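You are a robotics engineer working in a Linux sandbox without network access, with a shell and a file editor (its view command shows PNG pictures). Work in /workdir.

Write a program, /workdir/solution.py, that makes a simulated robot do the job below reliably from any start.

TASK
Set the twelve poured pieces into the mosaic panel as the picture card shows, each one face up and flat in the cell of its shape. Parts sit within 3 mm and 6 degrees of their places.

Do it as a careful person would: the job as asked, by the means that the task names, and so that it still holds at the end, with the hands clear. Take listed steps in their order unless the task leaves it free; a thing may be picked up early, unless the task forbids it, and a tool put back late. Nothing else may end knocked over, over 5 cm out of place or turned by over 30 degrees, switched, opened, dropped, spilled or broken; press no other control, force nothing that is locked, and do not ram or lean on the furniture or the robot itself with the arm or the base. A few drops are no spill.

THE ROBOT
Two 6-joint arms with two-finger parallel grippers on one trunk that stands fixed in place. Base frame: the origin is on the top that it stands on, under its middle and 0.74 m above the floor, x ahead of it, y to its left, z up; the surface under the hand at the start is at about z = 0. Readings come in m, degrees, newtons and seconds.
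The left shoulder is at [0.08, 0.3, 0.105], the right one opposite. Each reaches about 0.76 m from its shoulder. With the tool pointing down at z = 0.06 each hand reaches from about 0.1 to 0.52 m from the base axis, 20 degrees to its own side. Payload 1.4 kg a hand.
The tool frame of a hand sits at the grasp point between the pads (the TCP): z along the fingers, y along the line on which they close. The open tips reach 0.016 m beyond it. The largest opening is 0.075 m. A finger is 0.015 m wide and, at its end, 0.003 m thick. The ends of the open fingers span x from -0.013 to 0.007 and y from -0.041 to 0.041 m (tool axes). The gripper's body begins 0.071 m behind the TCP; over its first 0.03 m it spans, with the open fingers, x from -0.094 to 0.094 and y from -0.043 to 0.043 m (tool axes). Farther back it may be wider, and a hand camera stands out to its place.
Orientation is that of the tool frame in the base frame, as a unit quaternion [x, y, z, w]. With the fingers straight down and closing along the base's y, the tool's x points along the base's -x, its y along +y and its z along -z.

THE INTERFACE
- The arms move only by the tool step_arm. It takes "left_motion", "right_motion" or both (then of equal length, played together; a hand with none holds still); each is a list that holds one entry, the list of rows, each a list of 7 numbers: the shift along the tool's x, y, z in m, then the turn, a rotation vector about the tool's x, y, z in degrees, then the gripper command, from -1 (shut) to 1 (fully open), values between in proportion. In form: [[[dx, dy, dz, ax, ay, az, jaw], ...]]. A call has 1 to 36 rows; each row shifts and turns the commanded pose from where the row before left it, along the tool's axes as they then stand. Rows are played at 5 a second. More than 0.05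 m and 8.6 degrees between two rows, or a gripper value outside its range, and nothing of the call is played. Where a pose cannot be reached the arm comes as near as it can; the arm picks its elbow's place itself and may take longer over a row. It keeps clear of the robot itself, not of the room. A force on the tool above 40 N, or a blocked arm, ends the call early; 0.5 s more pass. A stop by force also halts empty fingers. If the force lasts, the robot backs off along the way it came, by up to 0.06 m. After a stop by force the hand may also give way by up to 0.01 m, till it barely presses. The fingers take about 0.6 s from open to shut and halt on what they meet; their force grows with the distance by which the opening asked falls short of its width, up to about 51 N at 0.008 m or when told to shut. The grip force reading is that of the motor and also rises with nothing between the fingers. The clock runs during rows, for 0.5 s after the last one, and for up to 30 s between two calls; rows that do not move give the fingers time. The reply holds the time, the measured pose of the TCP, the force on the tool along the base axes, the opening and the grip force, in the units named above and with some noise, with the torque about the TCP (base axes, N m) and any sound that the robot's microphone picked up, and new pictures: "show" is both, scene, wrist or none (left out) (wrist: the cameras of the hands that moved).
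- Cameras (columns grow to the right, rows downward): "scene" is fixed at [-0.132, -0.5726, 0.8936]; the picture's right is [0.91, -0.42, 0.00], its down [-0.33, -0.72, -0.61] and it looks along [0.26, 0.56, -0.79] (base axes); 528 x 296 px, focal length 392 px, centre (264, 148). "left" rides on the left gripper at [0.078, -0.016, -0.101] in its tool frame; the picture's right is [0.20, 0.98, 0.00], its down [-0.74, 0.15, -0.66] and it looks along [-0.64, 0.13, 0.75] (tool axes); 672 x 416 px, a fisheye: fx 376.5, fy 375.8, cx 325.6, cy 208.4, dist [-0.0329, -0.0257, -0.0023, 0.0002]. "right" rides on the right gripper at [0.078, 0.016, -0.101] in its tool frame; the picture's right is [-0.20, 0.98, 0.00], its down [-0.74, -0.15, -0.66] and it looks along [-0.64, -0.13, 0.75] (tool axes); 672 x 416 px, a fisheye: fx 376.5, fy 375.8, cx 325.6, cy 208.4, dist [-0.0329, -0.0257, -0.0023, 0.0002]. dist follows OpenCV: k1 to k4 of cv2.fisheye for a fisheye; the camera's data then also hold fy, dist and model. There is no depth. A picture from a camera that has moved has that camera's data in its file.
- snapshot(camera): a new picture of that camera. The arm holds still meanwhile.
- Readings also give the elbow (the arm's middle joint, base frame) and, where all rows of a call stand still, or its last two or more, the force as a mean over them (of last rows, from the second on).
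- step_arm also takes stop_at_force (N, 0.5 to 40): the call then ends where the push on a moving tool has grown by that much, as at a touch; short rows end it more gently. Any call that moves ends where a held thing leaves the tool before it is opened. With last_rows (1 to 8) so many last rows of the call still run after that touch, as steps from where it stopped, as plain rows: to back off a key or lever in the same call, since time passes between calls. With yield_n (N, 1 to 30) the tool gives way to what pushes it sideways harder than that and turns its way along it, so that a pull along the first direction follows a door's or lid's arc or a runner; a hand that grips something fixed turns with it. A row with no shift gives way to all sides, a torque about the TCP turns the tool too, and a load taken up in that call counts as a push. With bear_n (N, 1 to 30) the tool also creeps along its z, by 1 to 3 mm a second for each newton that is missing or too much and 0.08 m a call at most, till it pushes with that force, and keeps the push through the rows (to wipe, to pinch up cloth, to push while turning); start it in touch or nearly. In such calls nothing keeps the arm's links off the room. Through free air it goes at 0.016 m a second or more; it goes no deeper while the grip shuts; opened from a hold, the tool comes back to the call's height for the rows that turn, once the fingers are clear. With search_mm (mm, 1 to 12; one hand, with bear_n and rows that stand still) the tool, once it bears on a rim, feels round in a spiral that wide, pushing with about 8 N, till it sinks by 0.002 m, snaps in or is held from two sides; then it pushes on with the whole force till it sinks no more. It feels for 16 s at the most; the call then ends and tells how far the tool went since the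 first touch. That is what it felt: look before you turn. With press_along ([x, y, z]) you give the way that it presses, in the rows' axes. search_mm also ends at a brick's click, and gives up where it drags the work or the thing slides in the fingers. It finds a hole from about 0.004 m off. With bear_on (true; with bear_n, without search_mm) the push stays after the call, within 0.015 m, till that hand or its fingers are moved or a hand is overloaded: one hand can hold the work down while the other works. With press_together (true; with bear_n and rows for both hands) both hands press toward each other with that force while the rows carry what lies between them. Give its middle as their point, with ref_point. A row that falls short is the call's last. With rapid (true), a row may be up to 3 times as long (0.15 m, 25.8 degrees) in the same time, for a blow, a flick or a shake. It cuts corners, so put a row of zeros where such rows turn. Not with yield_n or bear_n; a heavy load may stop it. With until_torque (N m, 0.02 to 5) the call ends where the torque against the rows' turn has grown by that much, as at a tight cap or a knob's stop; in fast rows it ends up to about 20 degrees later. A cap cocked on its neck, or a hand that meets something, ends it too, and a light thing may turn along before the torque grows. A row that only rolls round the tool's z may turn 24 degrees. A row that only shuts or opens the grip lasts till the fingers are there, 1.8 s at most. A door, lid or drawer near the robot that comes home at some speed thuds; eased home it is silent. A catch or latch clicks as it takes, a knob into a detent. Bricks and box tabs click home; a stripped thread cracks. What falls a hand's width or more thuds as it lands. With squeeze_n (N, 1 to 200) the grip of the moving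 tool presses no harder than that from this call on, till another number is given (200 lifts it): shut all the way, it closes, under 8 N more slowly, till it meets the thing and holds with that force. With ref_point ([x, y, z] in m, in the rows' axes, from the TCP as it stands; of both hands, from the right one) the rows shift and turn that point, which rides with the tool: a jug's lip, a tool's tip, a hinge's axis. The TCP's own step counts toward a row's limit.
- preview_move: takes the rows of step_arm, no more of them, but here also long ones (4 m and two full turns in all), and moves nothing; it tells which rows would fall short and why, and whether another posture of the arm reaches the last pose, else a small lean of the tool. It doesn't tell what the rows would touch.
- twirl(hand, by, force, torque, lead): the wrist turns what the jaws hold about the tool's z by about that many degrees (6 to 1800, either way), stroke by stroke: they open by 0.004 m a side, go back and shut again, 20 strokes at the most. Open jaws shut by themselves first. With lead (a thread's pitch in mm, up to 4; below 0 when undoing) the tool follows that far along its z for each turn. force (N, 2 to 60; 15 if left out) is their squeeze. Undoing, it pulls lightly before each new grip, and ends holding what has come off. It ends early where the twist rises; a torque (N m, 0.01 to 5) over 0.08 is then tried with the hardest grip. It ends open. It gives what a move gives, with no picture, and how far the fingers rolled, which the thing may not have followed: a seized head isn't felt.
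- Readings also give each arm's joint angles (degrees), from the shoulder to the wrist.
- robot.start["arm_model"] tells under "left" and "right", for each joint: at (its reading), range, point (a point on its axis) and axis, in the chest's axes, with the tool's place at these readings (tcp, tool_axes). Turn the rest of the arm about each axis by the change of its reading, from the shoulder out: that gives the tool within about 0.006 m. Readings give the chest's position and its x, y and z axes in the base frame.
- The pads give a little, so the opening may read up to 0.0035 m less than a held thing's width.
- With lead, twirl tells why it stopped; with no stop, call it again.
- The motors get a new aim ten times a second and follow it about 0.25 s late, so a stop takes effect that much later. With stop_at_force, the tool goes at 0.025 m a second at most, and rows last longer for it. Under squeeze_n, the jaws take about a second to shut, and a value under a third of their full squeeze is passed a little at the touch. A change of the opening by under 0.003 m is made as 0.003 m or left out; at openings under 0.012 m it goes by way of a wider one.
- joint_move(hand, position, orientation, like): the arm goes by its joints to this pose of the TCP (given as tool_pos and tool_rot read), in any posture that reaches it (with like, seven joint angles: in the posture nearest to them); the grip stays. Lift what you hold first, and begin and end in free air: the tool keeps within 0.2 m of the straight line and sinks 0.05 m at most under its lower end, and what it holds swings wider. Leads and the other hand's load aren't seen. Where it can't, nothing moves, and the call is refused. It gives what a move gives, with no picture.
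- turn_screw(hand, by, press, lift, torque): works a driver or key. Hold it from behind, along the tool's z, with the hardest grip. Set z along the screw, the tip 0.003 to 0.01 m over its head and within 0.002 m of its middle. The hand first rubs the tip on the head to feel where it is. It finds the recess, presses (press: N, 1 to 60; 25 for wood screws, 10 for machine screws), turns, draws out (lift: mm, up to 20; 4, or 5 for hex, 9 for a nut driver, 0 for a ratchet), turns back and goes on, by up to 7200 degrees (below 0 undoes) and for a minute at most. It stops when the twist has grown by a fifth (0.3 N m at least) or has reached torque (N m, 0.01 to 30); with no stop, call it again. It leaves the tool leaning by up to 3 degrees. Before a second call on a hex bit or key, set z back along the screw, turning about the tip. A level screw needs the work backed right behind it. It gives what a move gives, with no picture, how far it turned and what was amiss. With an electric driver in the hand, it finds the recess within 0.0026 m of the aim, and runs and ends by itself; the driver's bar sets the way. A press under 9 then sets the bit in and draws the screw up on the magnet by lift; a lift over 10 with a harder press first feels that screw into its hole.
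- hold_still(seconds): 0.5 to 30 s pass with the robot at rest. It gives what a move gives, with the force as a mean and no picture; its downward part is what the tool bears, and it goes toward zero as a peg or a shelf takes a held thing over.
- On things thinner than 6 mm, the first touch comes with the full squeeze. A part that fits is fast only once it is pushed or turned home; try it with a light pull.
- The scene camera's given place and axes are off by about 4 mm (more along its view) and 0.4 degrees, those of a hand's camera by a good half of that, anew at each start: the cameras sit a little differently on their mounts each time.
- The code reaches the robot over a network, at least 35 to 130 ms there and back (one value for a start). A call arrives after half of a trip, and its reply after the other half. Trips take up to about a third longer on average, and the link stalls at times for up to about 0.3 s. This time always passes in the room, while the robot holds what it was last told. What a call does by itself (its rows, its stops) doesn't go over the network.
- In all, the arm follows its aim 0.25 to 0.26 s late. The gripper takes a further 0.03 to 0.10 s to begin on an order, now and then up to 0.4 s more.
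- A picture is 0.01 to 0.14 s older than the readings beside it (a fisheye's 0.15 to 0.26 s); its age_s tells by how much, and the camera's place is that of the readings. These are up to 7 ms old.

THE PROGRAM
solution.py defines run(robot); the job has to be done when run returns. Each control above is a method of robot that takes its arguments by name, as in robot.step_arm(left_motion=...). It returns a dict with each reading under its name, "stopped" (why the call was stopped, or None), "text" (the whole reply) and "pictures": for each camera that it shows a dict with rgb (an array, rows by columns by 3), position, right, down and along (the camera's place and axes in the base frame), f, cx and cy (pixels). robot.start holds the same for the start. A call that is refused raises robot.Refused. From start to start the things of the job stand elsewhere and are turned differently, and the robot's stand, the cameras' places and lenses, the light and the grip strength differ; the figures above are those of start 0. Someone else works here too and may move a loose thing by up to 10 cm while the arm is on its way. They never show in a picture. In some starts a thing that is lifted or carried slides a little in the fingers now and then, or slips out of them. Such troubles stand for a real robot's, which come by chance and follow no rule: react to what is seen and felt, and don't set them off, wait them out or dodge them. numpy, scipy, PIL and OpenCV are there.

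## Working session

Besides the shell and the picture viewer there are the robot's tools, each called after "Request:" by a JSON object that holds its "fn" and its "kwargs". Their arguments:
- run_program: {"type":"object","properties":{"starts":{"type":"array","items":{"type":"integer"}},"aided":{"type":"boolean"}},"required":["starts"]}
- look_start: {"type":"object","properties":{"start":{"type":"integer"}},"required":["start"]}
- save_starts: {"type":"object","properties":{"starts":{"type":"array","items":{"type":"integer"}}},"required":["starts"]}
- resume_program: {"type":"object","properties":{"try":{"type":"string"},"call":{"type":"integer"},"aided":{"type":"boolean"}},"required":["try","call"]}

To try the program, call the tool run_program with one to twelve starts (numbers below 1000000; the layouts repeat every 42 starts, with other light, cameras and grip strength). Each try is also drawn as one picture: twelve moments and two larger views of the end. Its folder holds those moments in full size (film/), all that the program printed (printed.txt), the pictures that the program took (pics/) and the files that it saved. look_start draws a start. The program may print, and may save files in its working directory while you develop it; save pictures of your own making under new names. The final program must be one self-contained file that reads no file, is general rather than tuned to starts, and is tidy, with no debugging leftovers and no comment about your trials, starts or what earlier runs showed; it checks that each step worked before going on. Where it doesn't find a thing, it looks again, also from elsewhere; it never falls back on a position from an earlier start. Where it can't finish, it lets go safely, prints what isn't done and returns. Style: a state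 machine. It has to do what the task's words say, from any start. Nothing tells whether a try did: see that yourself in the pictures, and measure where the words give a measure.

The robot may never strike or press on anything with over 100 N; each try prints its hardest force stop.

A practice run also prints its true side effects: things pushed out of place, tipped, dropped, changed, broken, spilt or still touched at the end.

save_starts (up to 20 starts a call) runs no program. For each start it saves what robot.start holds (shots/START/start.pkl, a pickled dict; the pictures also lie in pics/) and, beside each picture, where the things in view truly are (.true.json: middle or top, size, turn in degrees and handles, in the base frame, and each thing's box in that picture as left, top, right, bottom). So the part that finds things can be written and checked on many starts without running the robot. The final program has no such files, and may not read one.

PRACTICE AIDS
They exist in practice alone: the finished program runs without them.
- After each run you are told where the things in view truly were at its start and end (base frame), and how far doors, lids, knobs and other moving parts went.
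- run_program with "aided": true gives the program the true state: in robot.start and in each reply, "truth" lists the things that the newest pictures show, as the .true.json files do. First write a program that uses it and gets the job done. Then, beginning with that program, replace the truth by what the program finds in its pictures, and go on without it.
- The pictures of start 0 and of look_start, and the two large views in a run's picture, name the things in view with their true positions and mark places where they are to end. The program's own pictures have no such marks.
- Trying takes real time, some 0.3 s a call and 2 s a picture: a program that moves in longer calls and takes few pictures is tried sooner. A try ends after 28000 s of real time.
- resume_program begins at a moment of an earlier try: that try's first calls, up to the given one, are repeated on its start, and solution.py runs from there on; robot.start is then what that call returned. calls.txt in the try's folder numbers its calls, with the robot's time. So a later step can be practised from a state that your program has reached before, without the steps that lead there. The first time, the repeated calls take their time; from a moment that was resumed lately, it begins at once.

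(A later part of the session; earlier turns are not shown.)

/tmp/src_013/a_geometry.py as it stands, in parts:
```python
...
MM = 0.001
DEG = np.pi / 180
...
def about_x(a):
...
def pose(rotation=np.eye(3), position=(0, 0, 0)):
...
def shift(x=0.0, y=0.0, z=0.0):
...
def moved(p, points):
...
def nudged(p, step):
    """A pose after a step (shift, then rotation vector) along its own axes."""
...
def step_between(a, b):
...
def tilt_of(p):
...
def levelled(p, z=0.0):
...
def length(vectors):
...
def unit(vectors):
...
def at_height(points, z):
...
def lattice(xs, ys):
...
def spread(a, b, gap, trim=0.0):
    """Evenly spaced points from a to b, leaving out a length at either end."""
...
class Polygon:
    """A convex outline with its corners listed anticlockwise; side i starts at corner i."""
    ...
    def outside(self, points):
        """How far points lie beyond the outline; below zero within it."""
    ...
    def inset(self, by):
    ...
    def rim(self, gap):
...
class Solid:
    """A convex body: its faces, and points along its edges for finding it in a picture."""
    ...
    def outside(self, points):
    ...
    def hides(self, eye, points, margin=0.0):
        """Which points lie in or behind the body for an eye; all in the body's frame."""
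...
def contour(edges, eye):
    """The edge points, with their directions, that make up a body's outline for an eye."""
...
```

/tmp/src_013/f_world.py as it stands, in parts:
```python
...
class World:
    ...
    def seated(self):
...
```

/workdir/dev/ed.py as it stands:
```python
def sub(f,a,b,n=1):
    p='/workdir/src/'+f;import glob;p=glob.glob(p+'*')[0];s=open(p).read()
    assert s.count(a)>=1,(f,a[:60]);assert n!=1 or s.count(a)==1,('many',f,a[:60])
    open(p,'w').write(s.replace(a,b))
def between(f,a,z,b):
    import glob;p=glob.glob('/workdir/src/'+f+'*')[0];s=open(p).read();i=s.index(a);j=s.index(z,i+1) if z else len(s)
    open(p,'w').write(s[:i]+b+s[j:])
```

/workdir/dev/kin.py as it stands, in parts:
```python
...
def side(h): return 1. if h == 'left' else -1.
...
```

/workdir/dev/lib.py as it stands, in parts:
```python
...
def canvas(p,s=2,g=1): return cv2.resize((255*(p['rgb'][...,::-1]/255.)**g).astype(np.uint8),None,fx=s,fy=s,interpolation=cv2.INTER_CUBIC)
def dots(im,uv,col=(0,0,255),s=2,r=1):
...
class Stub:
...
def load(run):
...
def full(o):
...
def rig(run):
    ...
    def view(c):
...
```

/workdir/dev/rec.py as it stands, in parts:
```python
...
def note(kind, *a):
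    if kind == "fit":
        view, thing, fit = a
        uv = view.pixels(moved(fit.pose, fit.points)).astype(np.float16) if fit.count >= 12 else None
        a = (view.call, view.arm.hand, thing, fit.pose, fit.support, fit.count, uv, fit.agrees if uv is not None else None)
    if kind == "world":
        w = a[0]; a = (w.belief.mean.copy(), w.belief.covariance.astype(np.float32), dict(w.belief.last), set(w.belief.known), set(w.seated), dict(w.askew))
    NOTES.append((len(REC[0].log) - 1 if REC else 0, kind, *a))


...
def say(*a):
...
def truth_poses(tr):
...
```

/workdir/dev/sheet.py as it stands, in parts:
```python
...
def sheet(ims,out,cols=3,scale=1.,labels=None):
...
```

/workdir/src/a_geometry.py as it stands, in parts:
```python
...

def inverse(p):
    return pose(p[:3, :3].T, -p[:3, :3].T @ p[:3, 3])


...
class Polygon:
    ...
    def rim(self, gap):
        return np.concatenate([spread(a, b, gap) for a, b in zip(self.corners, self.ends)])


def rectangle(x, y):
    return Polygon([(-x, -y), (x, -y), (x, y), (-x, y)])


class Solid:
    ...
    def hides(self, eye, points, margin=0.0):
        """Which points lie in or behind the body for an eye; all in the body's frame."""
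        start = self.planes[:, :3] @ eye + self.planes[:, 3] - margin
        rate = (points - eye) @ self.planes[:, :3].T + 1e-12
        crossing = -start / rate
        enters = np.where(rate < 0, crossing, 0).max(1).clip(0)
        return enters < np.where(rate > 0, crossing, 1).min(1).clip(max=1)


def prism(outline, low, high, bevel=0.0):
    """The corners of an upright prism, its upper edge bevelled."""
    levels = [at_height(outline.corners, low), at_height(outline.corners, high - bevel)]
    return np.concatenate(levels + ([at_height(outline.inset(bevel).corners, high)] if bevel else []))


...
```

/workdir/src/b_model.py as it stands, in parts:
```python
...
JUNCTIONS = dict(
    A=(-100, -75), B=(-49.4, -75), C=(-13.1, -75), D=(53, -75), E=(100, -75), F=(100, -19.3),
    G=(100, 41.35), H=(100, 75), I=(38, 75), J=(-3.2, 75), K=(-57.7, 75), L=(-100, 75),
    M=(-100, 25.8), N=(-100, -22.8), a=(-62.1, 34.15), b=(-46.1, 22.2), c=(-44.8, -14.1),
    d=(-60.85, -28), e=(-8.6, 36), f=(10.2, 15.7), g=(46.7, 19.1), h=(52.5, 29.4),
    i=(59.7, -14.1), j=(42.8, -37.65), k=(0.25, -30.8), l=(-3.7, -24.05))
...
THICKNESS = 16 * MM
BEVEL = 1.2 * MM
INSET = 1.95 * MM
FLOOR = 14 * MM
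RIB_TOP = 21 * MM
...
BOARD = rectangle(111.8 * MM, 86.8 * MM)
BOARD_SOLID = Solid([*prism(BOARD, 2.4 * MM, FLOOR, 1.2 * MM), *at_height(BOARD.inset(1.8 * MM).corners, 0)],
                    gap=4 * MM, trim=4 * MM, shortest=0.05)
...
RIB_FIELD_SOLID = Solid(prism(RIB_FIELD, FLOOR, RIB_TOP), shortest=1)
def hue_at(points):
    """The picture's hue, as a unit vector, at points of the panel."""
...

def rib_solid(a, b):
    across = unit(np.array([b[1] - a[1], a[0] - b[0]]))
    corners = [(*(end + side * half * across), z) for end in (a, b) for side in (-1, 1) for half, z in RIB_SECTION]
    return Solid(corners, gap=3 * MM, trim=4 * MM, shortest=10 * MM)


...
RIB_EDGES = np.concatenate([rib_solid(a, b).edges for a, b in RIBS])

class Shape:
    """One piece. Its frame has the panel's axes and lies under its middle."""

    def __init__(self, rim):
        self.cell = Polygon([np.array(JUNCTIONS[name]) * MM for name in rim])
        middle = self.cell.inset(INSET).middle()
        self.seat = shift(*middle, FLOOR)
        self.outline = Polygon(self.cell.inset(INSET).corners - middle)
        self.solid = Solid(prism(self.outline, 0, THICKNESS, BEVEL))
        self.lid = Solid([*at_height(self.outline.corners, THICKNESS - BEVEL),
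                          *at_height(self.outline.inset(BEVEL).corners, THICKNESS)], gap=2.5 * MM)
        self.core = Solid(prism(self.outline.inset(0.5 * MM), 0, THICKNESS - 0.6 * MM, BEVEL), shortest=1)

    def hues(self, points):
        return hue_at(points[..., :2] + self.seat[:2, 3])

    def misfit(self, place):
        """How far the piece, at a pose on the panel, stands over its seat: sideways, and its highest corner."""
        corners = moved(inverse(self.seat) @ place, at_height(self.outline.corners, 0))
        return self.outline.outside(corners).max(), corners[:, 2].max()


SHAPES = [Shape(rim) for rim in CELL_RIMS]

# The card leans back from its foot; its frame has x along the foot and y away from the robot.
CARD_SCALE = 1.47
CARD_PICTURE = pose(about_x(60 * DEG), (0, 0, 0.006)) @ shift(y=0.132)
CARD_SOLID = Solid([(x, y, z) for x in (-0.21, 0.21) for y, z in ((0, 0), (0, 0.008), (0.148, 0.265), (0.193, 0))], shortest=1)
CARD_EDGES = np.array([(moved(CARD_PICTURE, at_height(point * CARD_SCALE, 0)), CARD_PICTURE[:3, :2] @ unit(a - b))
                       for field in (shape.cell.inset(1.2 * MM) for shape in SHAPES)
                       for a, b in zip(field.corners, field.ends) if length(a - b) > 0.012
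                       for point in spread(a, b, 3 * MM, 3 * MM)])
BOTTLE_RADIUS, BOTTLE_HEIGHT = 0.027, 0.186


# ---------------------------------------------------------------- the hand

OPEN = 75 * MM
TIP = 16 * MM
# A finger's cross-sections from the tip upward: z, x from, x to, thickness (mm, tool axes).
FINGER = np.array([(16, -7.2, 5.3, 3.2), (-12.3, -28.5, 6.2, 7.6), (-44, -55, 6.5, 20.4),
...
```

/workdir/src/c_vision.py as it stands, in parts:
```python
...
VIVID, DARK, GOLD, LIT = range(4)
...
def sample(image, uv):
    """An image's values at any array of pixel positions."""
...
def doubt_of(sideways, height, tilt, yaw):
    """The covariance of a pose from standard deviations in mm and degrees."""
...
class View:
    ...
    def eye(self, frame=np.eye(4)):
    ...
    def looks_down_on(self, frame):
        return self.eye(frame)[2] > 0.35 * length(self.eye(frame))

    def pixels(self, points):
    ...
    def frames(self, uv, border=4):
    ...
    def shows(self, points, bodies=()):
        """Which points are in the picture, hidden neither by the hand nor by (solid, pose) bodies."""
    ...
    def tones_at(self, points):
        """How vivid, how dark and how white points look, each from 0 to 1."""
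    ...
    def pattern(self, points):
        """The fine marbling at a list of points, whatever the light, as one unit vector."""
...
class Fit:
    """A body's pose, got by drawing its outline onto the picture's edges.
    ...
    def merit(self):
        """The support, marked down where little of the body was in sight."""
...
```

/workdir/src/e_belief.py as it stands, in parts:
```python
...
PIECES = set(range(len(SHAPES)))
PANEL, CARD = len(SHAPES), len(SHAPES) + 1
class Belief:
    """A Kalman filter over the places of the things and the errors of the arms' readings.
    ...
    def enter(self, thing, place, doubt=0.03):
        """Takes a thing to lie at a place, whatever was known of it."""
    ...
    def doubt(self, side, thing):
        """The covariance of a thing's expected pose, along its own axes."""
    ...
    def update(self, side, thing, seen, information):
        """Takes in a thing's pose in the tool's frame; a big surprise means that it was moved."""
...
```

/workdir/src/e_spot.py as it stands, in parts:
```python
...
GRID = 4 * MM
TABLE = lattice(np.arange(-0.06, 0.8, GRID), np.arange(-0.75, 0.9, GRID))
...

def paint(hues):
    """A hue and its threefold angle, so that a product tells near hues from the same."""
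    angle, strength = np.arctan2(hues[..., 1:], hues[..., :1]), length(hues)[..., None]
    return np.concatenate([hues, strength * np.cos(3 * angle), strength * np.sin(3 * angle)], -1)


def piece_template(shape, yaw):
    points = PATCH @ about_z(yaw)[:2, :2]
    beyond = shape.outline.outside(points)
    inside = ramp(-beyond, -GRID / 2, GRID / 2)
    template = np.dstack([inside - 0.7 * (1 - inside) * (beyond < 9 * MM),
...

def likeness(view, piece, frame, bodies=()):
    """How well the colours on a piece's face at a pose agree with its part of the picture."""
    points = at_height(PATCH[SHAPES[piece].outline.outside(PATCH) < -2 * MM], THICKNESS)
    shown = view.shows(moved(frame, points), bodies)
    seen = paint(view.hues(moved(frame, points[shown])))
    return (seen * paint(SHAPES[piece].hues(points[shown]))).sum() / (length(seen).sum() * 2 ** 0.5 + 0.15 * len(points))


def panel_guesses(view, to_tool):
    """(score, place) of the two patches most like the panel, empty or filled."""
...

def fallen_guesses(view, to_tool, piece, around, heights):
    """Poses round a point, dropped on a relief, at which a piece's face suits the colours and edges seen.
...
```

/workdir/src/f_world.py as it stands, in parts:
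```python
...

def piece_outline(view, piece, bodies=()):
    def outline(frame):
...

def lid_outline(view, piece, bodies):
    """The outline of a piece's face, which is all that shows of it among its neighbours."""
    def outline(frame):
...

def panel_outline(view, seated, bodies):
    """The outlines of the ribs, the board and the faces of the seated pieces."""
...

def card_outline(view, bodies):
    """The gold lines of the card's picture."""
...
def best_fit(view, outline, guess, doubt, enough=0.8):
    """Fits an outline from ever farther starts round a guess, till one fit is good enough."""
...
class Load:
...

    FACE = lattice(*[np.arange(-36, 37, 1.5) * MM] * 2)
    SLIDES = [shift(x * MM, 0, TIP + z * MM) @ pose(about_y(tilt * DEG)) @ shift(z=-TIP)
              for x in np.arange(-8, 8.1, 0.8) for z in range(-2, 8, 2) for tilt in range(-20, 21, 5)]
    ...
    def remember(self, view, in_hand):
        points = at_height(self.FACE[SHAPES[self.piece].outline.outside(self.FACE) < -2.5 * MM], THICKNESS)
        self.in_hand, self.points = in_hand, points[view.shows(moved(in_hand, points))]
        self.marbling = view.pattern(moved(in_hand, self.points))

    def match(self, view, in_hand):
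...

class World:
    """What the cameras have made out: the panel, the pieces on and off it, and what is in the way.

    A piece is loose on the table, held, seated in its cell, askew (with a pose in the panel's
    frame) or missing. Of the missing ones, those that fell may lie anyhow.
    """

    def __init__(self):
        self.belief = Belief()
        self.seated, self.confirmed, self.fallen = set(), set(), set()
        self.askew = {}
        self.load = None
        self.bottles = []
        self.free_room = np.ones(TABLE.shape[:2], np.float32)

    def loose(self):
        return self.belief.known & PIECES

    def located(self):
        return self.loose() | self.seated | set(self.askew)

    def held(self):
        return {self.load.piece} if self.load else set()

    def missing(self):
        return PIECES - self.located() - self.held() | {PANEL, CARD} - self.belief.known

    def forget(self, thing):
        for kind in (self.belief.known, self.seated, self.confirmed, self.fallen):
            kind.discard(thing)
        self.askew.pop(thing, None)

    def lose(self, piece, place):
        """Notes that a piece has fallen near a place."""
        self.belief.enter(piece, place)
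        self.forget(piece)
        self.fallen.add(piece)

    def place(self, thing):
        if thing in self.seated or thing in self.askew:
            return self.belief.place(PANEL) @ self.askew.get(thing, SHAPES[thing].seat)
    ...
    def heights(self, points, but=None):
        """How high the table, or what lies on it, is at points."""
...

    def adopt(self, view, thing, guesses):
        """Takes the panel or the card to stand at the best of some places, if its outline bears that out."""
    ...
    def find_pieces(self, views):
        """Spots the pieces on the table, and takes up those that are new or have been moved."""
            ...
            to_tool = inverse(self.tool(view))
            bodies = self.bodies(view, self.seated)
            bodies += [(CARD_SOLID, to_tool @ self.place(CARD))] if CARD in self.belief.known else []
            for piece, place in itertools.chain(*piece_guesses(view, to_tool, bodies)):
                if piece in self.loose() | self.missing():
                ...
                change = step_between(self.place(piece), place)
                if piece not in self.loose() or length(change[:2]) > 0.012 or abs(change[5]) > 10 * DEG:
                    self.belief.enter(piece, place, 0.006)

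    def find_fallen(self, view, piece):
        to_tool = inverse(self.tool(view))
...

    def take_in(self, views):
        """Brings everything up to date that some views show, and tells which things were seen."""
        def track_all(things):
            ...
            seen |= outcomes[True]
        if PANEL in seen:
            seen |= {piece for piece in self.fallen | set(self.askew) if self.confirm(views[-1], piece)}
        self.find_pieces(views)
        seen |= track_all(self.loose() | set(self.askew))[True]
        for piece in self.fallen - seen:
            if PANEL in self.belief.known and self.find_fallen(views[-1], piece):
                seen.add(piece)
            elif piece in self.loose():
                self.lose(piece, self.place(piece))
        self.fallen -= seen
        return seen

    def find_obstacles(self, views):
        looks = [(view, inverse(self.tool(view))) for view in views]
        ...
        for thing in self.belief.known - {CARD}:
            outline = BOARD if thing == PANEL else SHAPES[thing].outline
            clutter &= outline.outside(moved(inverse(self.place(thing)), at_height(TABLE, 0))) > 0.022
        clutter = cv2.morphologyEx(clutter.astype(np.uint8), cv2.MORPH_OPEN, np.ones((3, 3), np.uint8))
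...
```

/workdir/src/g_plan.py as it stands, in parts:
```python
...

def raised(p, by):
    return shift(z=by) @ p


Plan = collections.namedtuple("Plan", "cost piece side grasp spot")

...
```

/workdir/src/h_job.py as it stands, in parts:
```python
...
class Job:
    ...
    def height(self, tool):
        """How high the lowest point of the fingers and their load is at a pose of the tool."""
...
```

```bash
cd /workdir/dev; rm -rf /tmp/src_015; cp -r ../src /tmp/src_015; cat > t.py <<'E'
from ed import *
# ---- geometry / model
sub('a_','''def prism(outline''','''    def top(self, frame, points):
        """How high the body, at a pose, reaches over points of the table."""
        normals = self.planes[:, :3] @ frame[:3, :3].T + 1e-9
        crossing = ((frame[:3, 3] - points * (1, 1, 0)) @ normals.T - self.planes[:, 3]) / normals[:, 2]
        top = np.where(normals[:, 2] > 0, crossing, np.inf).min(-1)
        return top * (top > np.where(normals[:, 2] > 0, -np.inf, crossing).max(-1))


def prism(outline''')
sub('a_','''.clip(max=1)


    def top''','''.clip(max=1)

    def top''')
sub('a_','''def inverse(p):''','''def raised(p, by):
    return shift(z=by) @ p


def inverse(p):''')
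sub('g_','''def raised(p, by):
    return shift(z=by) @ p


''','')
sub('a_','''def rectangle(x, y):''','''    def fill(self, gap, margin):
        points = lattice(*[np.arange(-0.04, 0.04, gap)] * 2)
        return points[self.outside(points) < -margin]


def rectangle(x, y):''')
sub('a_','''self.ends)])


    def fill''','''self.ends)])

    def fill''')
between('e_spot','def paint(hues):','def piece_template','')
sub('b_','''def rib_solid(a, b):''','''def paint(hues):
    """A hue and its threefold angle, so that a product tells near hues from the same."""
    angle, strength = np.arctan2(hues[..., 1:], hues[..., :1]), length(hues)[..., None]
    return np.concatenate([hues, strength * np.cos(3 * angle), strength * np.sin(3 * angle)], -1)


def rib_solid(a, b):''')
between('b_','class Shape:','SHAPES =','''class Shape:
    """One piece. Its frame has the panel's axes and lies under its middle.

    Its face and sides are painted, its back is bare. Its rests are the poses in which it can
    lie on a table: face up, face down and, with its face toward x, on a side.
    """

    def __init__(self, rim):
        self.cell = Polygon([np.array(JUNCTIONS[name]) * MM for name in rim])
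        middle = self.cell.inset(INSET).middle()
        self.seat = shift(*middle, FLOOR)
        self.outline = outline = Polygon(self.cell.inset(INSET).corners - middle)
        self.solid = Solid(prism(outline, 0, THICKNESS, BEVEL))
        self.lid = Solid([*at_height(outline.corners, THICKNESS - BEVEL),
                          *at_height(outline.inset(BEVEL).corners, THICKNESS)], gap=2.5 * MM)
        self.core = Solid(prism(outline.inset(0.5 * MM), 0, THICKNESS - 0.6 * MM, BEVEL), shortest=1)
        self.rests = [np.eye(4), pose(about_x(np.pi), (0, 0, THICKNESS))]
        self.perches = []
        face = outline.fill(5 * MM, 2 * MM)
        patches = [(at_height(face, THICKNESS), (0, 0, 1)), (at_height(face, 0), (0, 0, -1))]
        for a, b, (x, y), offset in zip(outline.corners, outline.ends, outline.normals, outline.offsets):
            patches += [(at_height(spread(a, b, 4.5 * MM, 2 * MM), z * THICKNESS), (x, y, 0)) for z in (0.2, 0.5, 0.8)]
            if min((a - b) @ a, (b - a) @ b) > 6 * MM * length(a - b):
                self.rests.append(pose([(0, 0, 1), (-y, x, 0), (-x, -y, 0)], (-THICKNESS / 2, 0, offset)))
            far = -(outline.corners @ (x, y)).min()
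            lean = np.arcsin((RIB_TOP - FLOOR) / (far + offset))
            self.perches.append(nudged(shift(2.5 * MM * x, 2.5 * MM * y, far * np.sin(lean)), (0, 0, 0, lean * y, -lean * x, 0)))
        self.skin = np.concatenate([points for points, _ in patches])
        self.normals = np.concatenate([np.tile(normal, (len(points), 1)) for points, normal in patches])
        self.paint = paint(self.hues(self.skin)) * (self.normals[:, 2:] >= 0)

    def hues(self, points):
        return hue_at(points[..., :2] + self.seat[:2, 3])

    def rest_nearest(self, place):
        return int(np.argmax([place[2, :3] @ rest[2, :3] for rest in self.rests]))

    def misfit(self, place):
        """How far the piece, at a pose on the panel, stands over its seat: sideways, and its highest corner."""
        corners = moved(inverse(self.seat) @ place, at_height(self.outline.corners, 0))
        return self.outline.outside(corners).max(), corners[:, 2].max()


FACE_UP, FACE_DOWN = 0, 1
''')
# ---- spotting
between('e_spot','def likeness(','def panel_guesses','''def likeness(view, piece, frame, bodies=()):
    """How well the colours on a piece at a pose agree with its part of the picture."""
    shape, points = SHAPES[piece], moved(frame, SHAPES[piece].skin)
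    facing = (unit(view.eye(frame) - shape.skin) * shape.normals).sum(1).clip(0) * view.shows(points, bodies)
    seen = paint(view.hues(points))
    return (facing @ (seen * shape.paint).sum(1) + 2) / (facing @ (length(seen) * 2 ** 0.5 + 0.1 * length(shape.paint)) + 2)


''')
between('e_spot','def fallen_guesses',None,'''class Leftovers:
    """What a view shows round a point beyond the things that are known, as a map of one level.

    It rates poses of a piece, which lies anyhow, by how much of that they account for.
    """

    LEVEL, CELL, HALF = FLOOR + THICKNESS, 1.5 * MM, 150

    def __init__(self, view, to_tool, middle, panel, seated, bodies):
        self.eye, self.corner = view.eye(to_tool), middle - self.HALF * self.CELL
        points = at_height(lattice(*[np.arange(2 * self.HALF + 1) * self.CELL] * 2) + self.corner, self.LEVEL)
        seen, on_board, on_table = (moved(to_tool, self.carried(points, z)) for z in (self.LEVEL, FLOOR, 0))
        self.shown, self.paint = view.shows(seen), paint(view.hues(seen)).astype(np.float32)
        self.contrast = sample(view.contrast, view.pixels(seen)) * self.shown
        pictured = (self.paint * paint(hue_at(moved(inverse(panel), points)))).sum(-1) > 0.7 * length(self.paint)
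        filled = self.shown & ~view.shows(on_table, seated)
        self.novel = view.shows(on_table, bodies) & ~(pictured & filled)
        vivid, dark, _ = view.tones_at(seen)
        board = BOARD.outside(moved(inverse(to_tool @ panel), on_board)) < -3 * MM
        self.bare = np.where(board | filled, 1 - 2 * np.maximum(vivid, dark), -vivid) - 0.5 * self.contrast

    def carried(self, points, z):
        """Points moved along the lines of sight to a height."""
        return self.eye + (points - self.eye) * ((self.eye[2] - z) / (self.eye[2] - points[..., 2:]).clip(0.01))

    def cells(self, points):
        cells = ((self.carried(points, self.LEVEL)[..., :2] - self.corner) / self.CELL + 0.5).astype(int).clip(0, 2 * self.HALF)
        return cells[..., 0], cells[..., 1]

    def vividness(self, points):
        return (length(self.paint) * self.novel)[self.cells(points)]

    def rate(self, shape, turns, positions, thinning):
        eyes = np.einsum("nij,ni->nj", turns, self.eye - positions)[:, None]
        skin, normals, wanted, edges = (each[::thinning] for each in (shape.skin, shape.normals, shape.paint, shape.solid.edges[::3]))
        cells = self.cells(skin @ turns.transpose(0, 2, 1) + positions[:, None])
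        match = ((self.paint[cells] * wanted).sum(-1) - 1).clip(-1)
        match = np.where(normals[:, 2] < 0, self.bare[cells], np.minimum(match, self.novel[cells]))
        facing = (unit(eyes - skin) * normals).sum(-1).clip(0) * self.shown[cells]
        contrast = cv2.GaussianBlur(self.contrast, (0, 0), 0.6 * thinning)
        contrast = contrast[self.cells(edges[:, 0] @ turns.transpose(0, 2, 1) + positions[:, None])]
        in_sight = ((eyes - edges[:, 0]) * edges[:, 2]).sum(-1) > 0
        return (facing * match).sum(1) / len(skin) * 4 + 0.5 * (contrast * in_sight).sum(1) / (in_sight.sum(1) + 1)


def fallen_guesses(maps, piece, middle, heights):
    """(rating, pose) of the best few ways in which a piece may lie round a point, on a relief.

    Random poses are rated by some maps of leftovers, and the best are varied by less and less.
    """
    shape, dice = SHAPES[piece], np.random.default_rng(0)
    ground = at_height(lattice(*[np.arange(-150, 151) * 1.5 * MM] * 2) + middle, 0)
    relief, rests = heights(ground), np.array(shape.rests)
    feet = np.concatenate([at_height(points, z) for z in (0, THICKNESS)
                           for points in (shape.outline.inset(1.5 * MM).rim(3 * MM), shape.outline.fill(9 * MM, 5 * MM))])

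    def dropped(samples):
        rest = rests[samples[:, 5].astype(int)]
        turns = Rotation.from_rotvec(at_height(samples[:, 3:5], 0)) * Rotation.from_euler("z", samples[:, 2:3])
        turns = turns.as_matrix() @ rest[:, :3, :3]
        under = feet @ turns.transpose(0, 2, 1) + at_height(samples[:, None, :2], 0)
        cells = ((under[..., :2] - middle) / (1.5 * MM) + 150.5).astype(int).clip(0, 300)
        return turns, np.c_[samples[:, :2], (relief[cells[..., 0], cells[..., 1]] - under[..., 2]).max(1)]

    def rate(samples, thinning):
        turns, positions = dropped(samples)
        return np.mean([each.rate(shape, turns, positions, thinning) for each in maps], 0) - 0.2 * length(samples[:, 3:5])

    likely = sum(each.vividness(ground + at_height(0 * ground[..., :2], relief[..., None] + 0.012)) for each in maps) ** 2
    likely = cv2.GaussianBlur(likely, (0, 0), 8) * np.exp(-(length(ground[..., :2] - middle) / 0.12) ** 2) + 1e-9
    count, finds = 2500, []
    for rest in range(len(rests)):
        places = ground.reshape(-1, 3)[dice.choice(likely.size, count, p=likely.ravel() / likely.sum()), :2]
        tilts = dice.normal(size=(count, 2)) * dice.choice((0, 15 * DEG), (count, 1))
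        samples = np.c_[places, dice.uniform(-np.pi, np.pi, count), tilts, np.full(count, rest)]
        for spread_mm, keep, thinning in ((4, 100, 5), (3, 50, 3), (2, 30, 3), (1.5, 20, 2), (1, 15, 1), (0.5, 10, 1)):
            best = samples[np.argsort(-rate(samples, thinning))[:keep]]
            steps = dice.normal(size=(keep * 12, 6)) * spread_mm * (MM, MM, 2.5 * DEG, 1.5 * DEG, 1.5 * DEG, 0)
            samples = np.concatenate([best, np.repeat(best, 12, 0) + steps])
        ratings = rate(samples, 1)
        finds.append((ratings.max(), pose(*[each[0] for each in dropped(samples[[ratings.argmax()]])])))
    return sorted(finds, key=lambda find: -find[0])
''')
sub('e_spot',"ground + at_height(0 * ground[..., :2], relief[..., None] + 0.012)","ground + (relief[..., None] + 0.012) * (0, 0, 1)")
E
python t.py; cat > t.py <<'E'
from lib import *
for k,s in enumerate(SHAPES):
    print(k,len(s.skin),len(s.rests)-2,[round(moved(r,s.solid.corners)[:,2].min()*1000,2) for r in s.rests],[round(np.linalg.det(r)) for r in s.rests],[np.round(np.array(s.misfit(s.seat@p))/MM,1).tolist() for p in s.perches[:2]],round(moved(s.perches[0],s.solid.corners)[:,2].min()*1000,1))
E
python t.py | sed 's/np.float64//g'
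```

```text
0 226 4 [(0.0), (-0.0), (0.0), (0.0), (0.0), (0.0)] [1, 1, 1, 1, 1, 1] [[2.3, 7.0], [2.3, 7.0]] -0.0
1 288 5 [(0.0), (-0.0), (0.0), (-0.0), (0.0), (0.0), (0.0)] [1, 1, 1, 1, 1, 1, 1] [[2.3, 7.0], [2.3, 7.0]] -0.0
2 246 4 [(0.0), (-0.0), (0.0), (-0.0), (0.0), (0.0)] [1, 1, 1, 1, 1, 1] [[2.2, 7.0], [2.3, 7.0]] -0.0
3 310 5 [(0.0), (-0.0), (0.0), (0.0), (0.0), (0.0), (0.0)] [1, 1, 1, 1, 1, 1, 1] [[2.3, 7.0], [2.3, 7.0]] -0.0
4 291 6 [(0.0), (-0.0), (0.0), (0.0), (0.0), (-0.0), (0.0), (0.0)] [1, 1, 1, 1, 1, 1, 1, 1] [[2.3, 7.0], [2.3, 7.0]] -0.0
5 240 5 [(0.0), (-0.0), (0.0), (0.0), (-0.0), (-0.0), (0.0)] [1, 1, 1, 1, 1, 1, 1] [[2.3, 7.0], [2.3, 7.0]] -0.0
6 266 5 [(0.0), (-0.0), (0.0), (0.0), (0.0), (0.0), (-0.0)] [1, 1, 1, 1, 1, 1, 1] [[2.3, 7.0], [2.3, 7.0]] -0.0
7 253 4 [(0.0), (-0.0), (0.0), (0.0), (0.0), (0.0)] [1, 1, 1, 1, 1, 1] [[2.3, 7.0], [2.3, 7.0]] -0.0
8 199 4 [(0.0), (-0.0), (-0.0), (0.0), (0.0), (0.0)] [1, 1, 1, 1, 1, 1] [[2.2, 7.0], [2.2, 7.0]] -0.0
9 251 5 [(0.0), (-0.0), (0.0), (0.0), (0.0), (0.0), (0.0)] [1, 1, 1, 1, 1, 1, 1] [[2.3, 7.0], [2.3, 7.0]] -0.0
10 290 5 [(0.0), (-0.0), (0.0), (0.0), (0.0), (0.0), (0.0)] [1, 1, 1, 1, 1, 1, 1] [[2.3, 7.0], [2.3, 7.0]] -0.0
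11 235 4 [(0.0), (-0.0), (0.0), (0.0), (0.0), (0.0)] [1, 1, 1, 1, 1, 1] [[2.2, 7.0], [2.3, 7.0]] -0.0
```

```bash
cd /workdir/dev; cat > t.py <<'E'
from ed import *
sub('c_','''        return self.eye(frame)[2] > 0.35 * length(self.eye(frame))''','''        return self.eye(frame)[2] > 0.42 * length(self.eye(frame)) - 0.04''')
between('f_','def piece_outline(','def lid_outline','''def piece_outline(view, piece, bodies=(), rest=np.eye(4)):
    """The outline of a piece's paint and of its bare back, in the level frame of one of its rests."""
    edges = SHAPES[piece].solid.edges @ rest[:3, :3].T + np.eye(4, 1) * rest[:3, 3]
    ranks = np.where(SHAPES[piece].solid.edges[:, 2:, 2] < -0.99, 1, 2)

    def outline(frame):
        left, right = (ranks * (((view.eye(frame) - edges[:, :1]) * edges[:, 2:]).sum(2) > 0)).T
        keep = left > right
        keep[keep] = view.shows(moved(frame, edges[keep, 0]), bodies)
        return edges[keep, :2], np.where(left[keep] == 2, VIVID, GOLD)
    return outline


''')
between('f_','def panel_outline(','def card_outline','''def panel_outline(view, seats, bodies):
    """The outlines of the ribs, the board and the faces of the seated pieces, given as (shape, pose) pairs."""
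    def outline(frame):
        eye = view.eye(frame)
        board = contour(BOARD_SOLID.edges, eye)
        parts = [(contour(RIB_EDGES, eye), GOLD), (board[~RIB_FIELD_SOLID.hides(eye, board[:, 0])], DARK)]
        parts += [(contour(shape.lid.edges, view.eye(frame @ seat)) @ seat[:3, :3].T + np.eye(2, 1) * seat[:3, 3], LIT)
                  for shape, seat in seats]
        edges = np.concatenate([part for part, _ in parts])
        cue = np.concatenate([np.full(len(part), kind) for part, kind in parts])
        shown = view.shows(moved(frame, edges[:, 0]), bodies + [(shape.core, frame @ seat) for shape, seat in seats])
        return edges[shown], cue[shown]
    return outline


''')
sub('f_','''    FACE = lattice(*[np.arange(-36, 37, 1.5) * MM] * 2)
''','')
sub('f_','''        points = at_height(self.FACE[SHAPES[self.piece].outline.outside(self.FACE) < -2.5 * MM], THICKNESS)
        self.in_hand, self.points = in_hand, points[view.shows(moved(in_hand, points))]
        self.marbling = view.pattern(moved(in_hand, self.points))
''','''        points = at_height(SHAPES[self.piece].outline.fill(1.5 * MM, 2.5 * MM), THICKNESS)
        self.in_hand, self.points = in_hand, points[view.shows(moved(in_hand, points))]
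        self.marbling = view.pattern(moved(in_hand, self.points)) if view.eye(in_hand)[2] > 0.03 else None
''')
between('f_','class World:','    def adopt(self, view, thing','''class World:
    """What the cameras have made out: the panel, the pieces on and off it, and what is in the way.

    A piece is held, loose in one of its rests on the table, seated in its cell, askew on or against
    something, or missing. The offset of a loose piece is its rest, that of the others their pose in
    the panel's frame. Of the missing ones, those that fell may lie anyhow.
    """

    def __init__(self):
        self.belief = Belief()
        self.seated, self.askew, self.confirmed, self.fallen = set(), set(), set(), set()
        self.offsets = collections.defaultdict(lambda: np.eye(4))
        self.load = None
        self.bottles = []
        self.free_room = np.ones(TABLE.shape[:2], np.float32)

    def loose(self):
        return self.belief.known & PIECES

    def located(self):
        return self.loose() | self.seated | self.askew

    def held(self):
        return {self.load.piece} if self.load else set()

    def missing(self):
        return PIECES - self.located() - self.held() | {PANEL, CARD} - self.belief.known

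    def forget(self, thing):
        for kind in (self.belief.known, self.seated, self.askew, self.confirmed, self.fallen):
            kind.discard(thing)
        self.offsets.pop(thing, None)

    def lose(self, piece, place):
        """Notes that a piece has gone astray near a place."""
        self.belief.enter(piece, place)
        self.forget(piece)
        self.fallen.add(piece)

    def put(self, piece, place, doubt=0.006):
        """Takes a piece to be at a pose: loose if it is about at rest on the table so, else askew."""
        self.forget(piece)
        rest = SHAPES[piece].rests[SHAPES[piece].rest_nearest(place)]
        level = place @ inverse(rest)
        if tilt_of(level) < 11 * DEG and level[2, 3] < 8 * MM or PANEL in self.missing():
            self.belief.enter(piece, level, doubt)
            self.offsets[piece] = rest
        else:
            self.askew.add(piece)
            self.offsets[piece] = inverse(self.place(PANEL)) @ place

    def place(self, thing):
        return self.belief.place(PANEL if thing in self.seated | self.askew else thing) @ self.offsets[thing]

    def rest(self, piece):
        return SHAPES[piece].rest_nearest(self.place(piece))

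    def tool(self, posture):
        """The true pose of the tool of an arm, or of a view."""
        return self.belief.tool(posture.side, posture.joints)

    def heights(self, points, but=None):
        """How high the table, or what lies on it, is at points."""
        local = moved(inverse(self.place(PANEL)), points)
        on_rib = np.abs(np.min([shape.cell.outside(local) for shape in SHAPES], 0)) < 1.3 * MM
        return np.max([np.where(on_rib, RIB_TOP, FLOOR * (BOARD.outside(local) < 0))]
                      + [SHAPES[piece].solid.top(self.place(piece), points) for piece in self.located() - {but}], 0)

    def ceiling(self):
        """The height that no piece reaches beyond."""
        tops = [moved(self.place(piece), SHAPES[piece].solid.corners)[:, 2].max() for piece in self.located()]
        return max([0.06 if self.fallen else FLOOR + THICKNESS] + tops)

    def bodies(self, view, things):
        """Those of some things that can hide something in a view, and the held piece, as it sees them."""
        to_tool = inverse(self.tool(view))
        bodies = [(SHAPES[piece].solid, to_tool @ self.place(piece)) for piece in things & PIECES]
        bodies = [(solid, frame) for solid, frame in bodies if view.frames(view.pixels(frame[:3, 3]), -80)]
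        bodies += [(solid, to_tool @ self.place(thing)) for thing, solid in ((PANEL, BOARD_SOLID), (CARD, CARD_SOLID))
                   if thing in things & self.belief.known]
        return bodies + [(SHAPES[piece].solid, self.load.in_hand) for piece in self.held()]

    def outline(self, view, thing):
        """The outline of the panel, the card or a loose piece."""
        if thing == PANEL:
            seats = [(SHAPES[piece], self.offsets[piece]) for piece in self.seated]
            return panel_outline(view, seats, self.bodies(view, self.located() - self.seated))
        if thing == CARD:
            return card_outline(view, self.bodies(view, set()))
        return piece_outline(view, thing, self.bodies(view, self.located() - {thing} | {PANEL}), self.offsets[thing])

    def track(self, view, thing):
        """Looks for a thing where it is expected: True if it is there, None if it is out of sight."""
        if thing in self.askew:
            return self.track_askew(view, thing)
        outline, guess = self.outline(view, thing), inverse(self.tool(view)) @ self.belief.place(thing)
        if len(outline(guess)[0]) < (50 if thing in PIECES else 120) or not (thing == CARD or view.looks_down_on(guess)):
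            return None
        fit = best_fit(view, outline, guess, 4 * self.belief.doubt(view.side, thing) + (thing == CARD) * Belief.CARD_FIT_DOUBT)
        note("fit", view, thing, fit)  #D
        if thing in PIECES and likeness(view, thing, fit.pose @ self.offsets[thing]) < 0.45:
            return False
        return fit.merit() > 0.62 and self.belief.update(view.side, thing, fit.pose, fit.information)

    def track_askew(self, view, piece):
        shape, places = SHAPES[piece], [self.place(piece)]
        if self.near_seat(piece):
            places += [self.place(PANEL) @ shape.seat @ perch for perch in shape.perches]
        fit = max((self.fit_astray(view, piece, place) for place in places), key=Fit.merit)
        if fit.merit() > 0.65:
            self.put(piece, self.tool(view) @ fit.pose)
        return fit.merit() > 0.65

    def near_seat(self, piece):
        off = step_between(SHAPES[piece].seat, self.offsets[piece])
        return piece in self.askew and length(off[:2]) < 0.012 and length(off[3:]) < 25 * DEG

    def fit_astray(self, view, piece, place):
        """Fits a piece that lies anyhow; the fit has no support if its colours are wrong or it can't lie so."""
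        shape, bodies = SHAPES[piece], self.bodies(view, self.located() - {piece} | {PANEL})
        among_others = place[2, 2] > 0.8 and place[2, 3] > FLOOR
        outline = (lid_outline if among_others else piece_outline)(view, piece, bodies)
        fit = best_fit(view, outline, inverse(self.tool(view)) @ place, doubt_of(3, 3, 5, 5), 0.85)
        points = moved(self.tool(view) @ fit.pose, shape.solid.edges[:, 0] * (0.9, 0.9, 1))
        gap = (points[:, 2] - self.heights(points, piece)).min()
        note("fit", view, ("askew", piece, gap, likeness(view, piece, fit.pose, bodies)), fit)  #D
        fit.support *= -9 * MM < gap < 5 * MM and likeness(view, piece, fit.pose, bodies) > 0.55
        return fit

    def confirm(self, view, piece):
        """Whether a piece shows flat in its cell, and not rather perched on a rib."""
        shape, to_panel = SHAPES[piece], inverse(self.place(PANEL)) @ self.tool(view)
        seat = inverse(to_panel) @ shape.seat
        outline = lid_outline(view, piece, self.bodies(view, self.located() - {piece}))
        if len(outline(seat)[0]) < 0.65 * len(shape.outline.rim(2.9 * MM)):
            return False
        fit = Fit(view, outline, seat, doubt_of(0.5, 0.15, 0.2, 0.8), (4, 3, 2))
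        note("fit", view, ("seat", piece), fit)  #D
        if fit.support < 0.75 or likeness(view, piece, fit.pose) < 0.45:
            return False
        for perch in shape.perches if fit.support < 0.92 else []:
            rival = Fit(view, outline, seat @ perch, doubt_of(1.2, 0.7, 2, 2), (7, 5, 3, 2))
            if rival.support > fit.support and shape.misfit(to_panel @ rival.pose)[1] > 4 * MM:
                return False
        self.forget(piece)
        self.offsets[piece] = levelled(to_panel @ fit.pose, FLOOR)
        self.seated.add(piece)
        self.confirmed.add(piece)
        return True

''')
sub('f_','''            bodies = self.bodies(view, self.seated)
            bodies += [(CARD_SOLID, to_tool @ self.place(CARD))] if CARD in self.belief.known else []
''','''            bodies = self.bodies(view, self.seated | {CARD})
''')
sub('f_','''                if piece not in self.loose() or length(change[:2]) > 0.012 or abs(change[5]) > 10 * DEG:
                    self.belief.enter(piece, place, 0.006)
''','''                if piece not in self.loose() or length(change[:2]) > 0.012 or length(change[3:]) > 12 * DEG:
                    self.put(piece, levelled(place))
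''')
between('f_','    def find_fallen(','    def take_in','''    def find_fallen(self, views, piece):
        """Seeks a piece in any pose round where it went astray, in all of some views at once."""
        middle = self.belief.place(piece)[:2, 3]
        maps = [Leftovers(view, inverse(self.tool(view)), middle, self.place(PANEL), self.bodies(view, self.seated),
                          self.bodies(view, self.located() - self.seated | {CARD})) for view in views]
        options = []
        for rating, place in fallen_guesses(maps, piece, middle, self.heights)[:3]:
            fits = [(self.fit_astray(view, piece, place), view) for view in views]
            fit, view = max(fits, key=lambda pair: pair[0].merit() - length(pair[1].eye(pair[0].pose)))
            say("  guess %.2f" % rating, SHAPES[piece].rest_nearest(place), place[:3, 3] * 1000, [round(float(fit.merit()), 2) for fit, _ in fits])  #D
            if rating > 0.25 and fit.merit() > 0.65:
                options.append((rating + fit.merit(), self.tool(view) @ fit.pose))
        if options:
            self.put(piece, max(options, key=lambda option: option[0])[1])

''')
between('f_','''        if PANEL in seen:
''','    def find_obstacles','''        if PANEL in seen:
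            seen |= {piece for piece in self.fallen | self.askew if self.confirm(views[-1], piece)}
        sought = {piece: self.place(piece) for piece in self.fallen}
        self.find_pieces(views)
        seen |= track_all(self.loose() | self.askew)[True]
        for piece in sought.keys() - seen:
            self.lose(piece, sought[piece])
        return seen

''')
sub('f_','''            outline = BOARD if thing == PANEL else SHAPES[thing].outline
''','''            outline = BOARD if thing == PANEL else SHAPES[thing].outline
''')
E
python t.py; cat >> lib.py <<'E'
def world_from(N,c):
    n=[n for n in N if n[1]=='world' and n[0]<=c][-1];w=World();b=w.belief
    b.mean,b.covariance,b.last,b.known,w.seated=n[2].copy(),n[3].astype(float),dict(n[4]),set(n[5]),set(n[6])
    for k in w.seated: w.offsets[k]=SHAPES[k].seat
    if len(n)>8: w.askew=set(n[7]);w.offsets.update(n[8])
    o=[n for n in N if n[1]=='obstacles'][0];w.bottles=o[3];w.free_room=cv2.distanceTransform(1-o[4],cv2.DIST_L2,3)*np.float32(GRID);return w
def true_of(L,c,k):
    for i in sorted(range(len(L)),key=lambda i:abs(i-c-.1)):
        for t in L[i][2].get('truth',[]):
            if 'piece' in t['name'] and list(truth_poses([t]))[0]==k: return i,t['centre'],t['yaw'],t['tilt']
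def drawsolid(im,v,k,fr,s,col=(0,255,0)):
    e=SHAPES[k].solid.edges;ok=((v.eye(fr)-e[:,0])*e[:,2]).sum(1)>0;dots(im,v.pixels(moved(fr,e[ok,0])),col,s,1)
E
sed -i 's/set(w.seated), dict(w.askew))/set(w.seated), set(w.askew), dict(w.offsets))/' rec.py
cat > t.py <<'E'
from lib import *
run='015_start7';L,N,view=rig(run)
ims=[]
for start,calls,k,at in ((44,(48,51),10,(0.3,0.22)),(44,(48,),10,(0.3,0.22)),(44,(52,53,57),10,(0.3,0.22))):
    w=world_from(N,start);w.lose(k,shift(*at));vs=[]
    for c in calls:
        v=view(c);vs.append(v);w.take_in([v])
    print(calls,k in w.fallen,true_of(L,c,k));t=time.time();w.find_fallen(vs,k);print('%.1fs'%(time.time()-t),k in w.loose(),k in w.askew,w.rest(k),w.place(k)[:3,3]*1000)
    for v in vs[:2]:
        im=canvas(v.picture,1.3,.8);drawsolid(im,v,k,inverse(w.tool(v))@w.place(k),1.3);ims.append(im)
sheet(ims,'/tmp/a.png',2)
E
python t.py
```

```text
(48, 51) True (51, [0.264, 0.252, 0.008], 167.0, 180)
  guess 0.20 1 [268.92 253.03  16.44] [0.95, 0.93]
  guess 0.09 2 [276.11  99.99  46.42] [0.36, 0.0]
  guess 0.07 5 [274.12  86.81  41.57] [0.28, 0.0]
2.8s False False 0 [300. 220.   0.]
(48,) True (48, [0.264, 0.252, 0.008], 167.0, 180)
  guess 0.16 5 [301.98 177.24  44.58] [0.41]
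  guess 0.14 6 [279.73 110.82  48.11] [0.38]
  guess 0.12 2 [296.61  36.34  54.91] [0.0]
1.6s False False 0 [300. 220.   0.]
(52, 53, 57) True (57, [0.264, 0.252, 0.008], 167.0, 180)
  guess 0.05 3 [338.95 368.67  41.97] [0.0, 0.0, 0.0]
  guess 0.05 5 [341.85 374.96  42.07] [0.7, 0.0, 0.0]
  guess 0.05 2 [338.34 365.22  40.7 ] [0.0, 0.0, 0.0]
4.4s False False 0 [300. 220.   0.]
```

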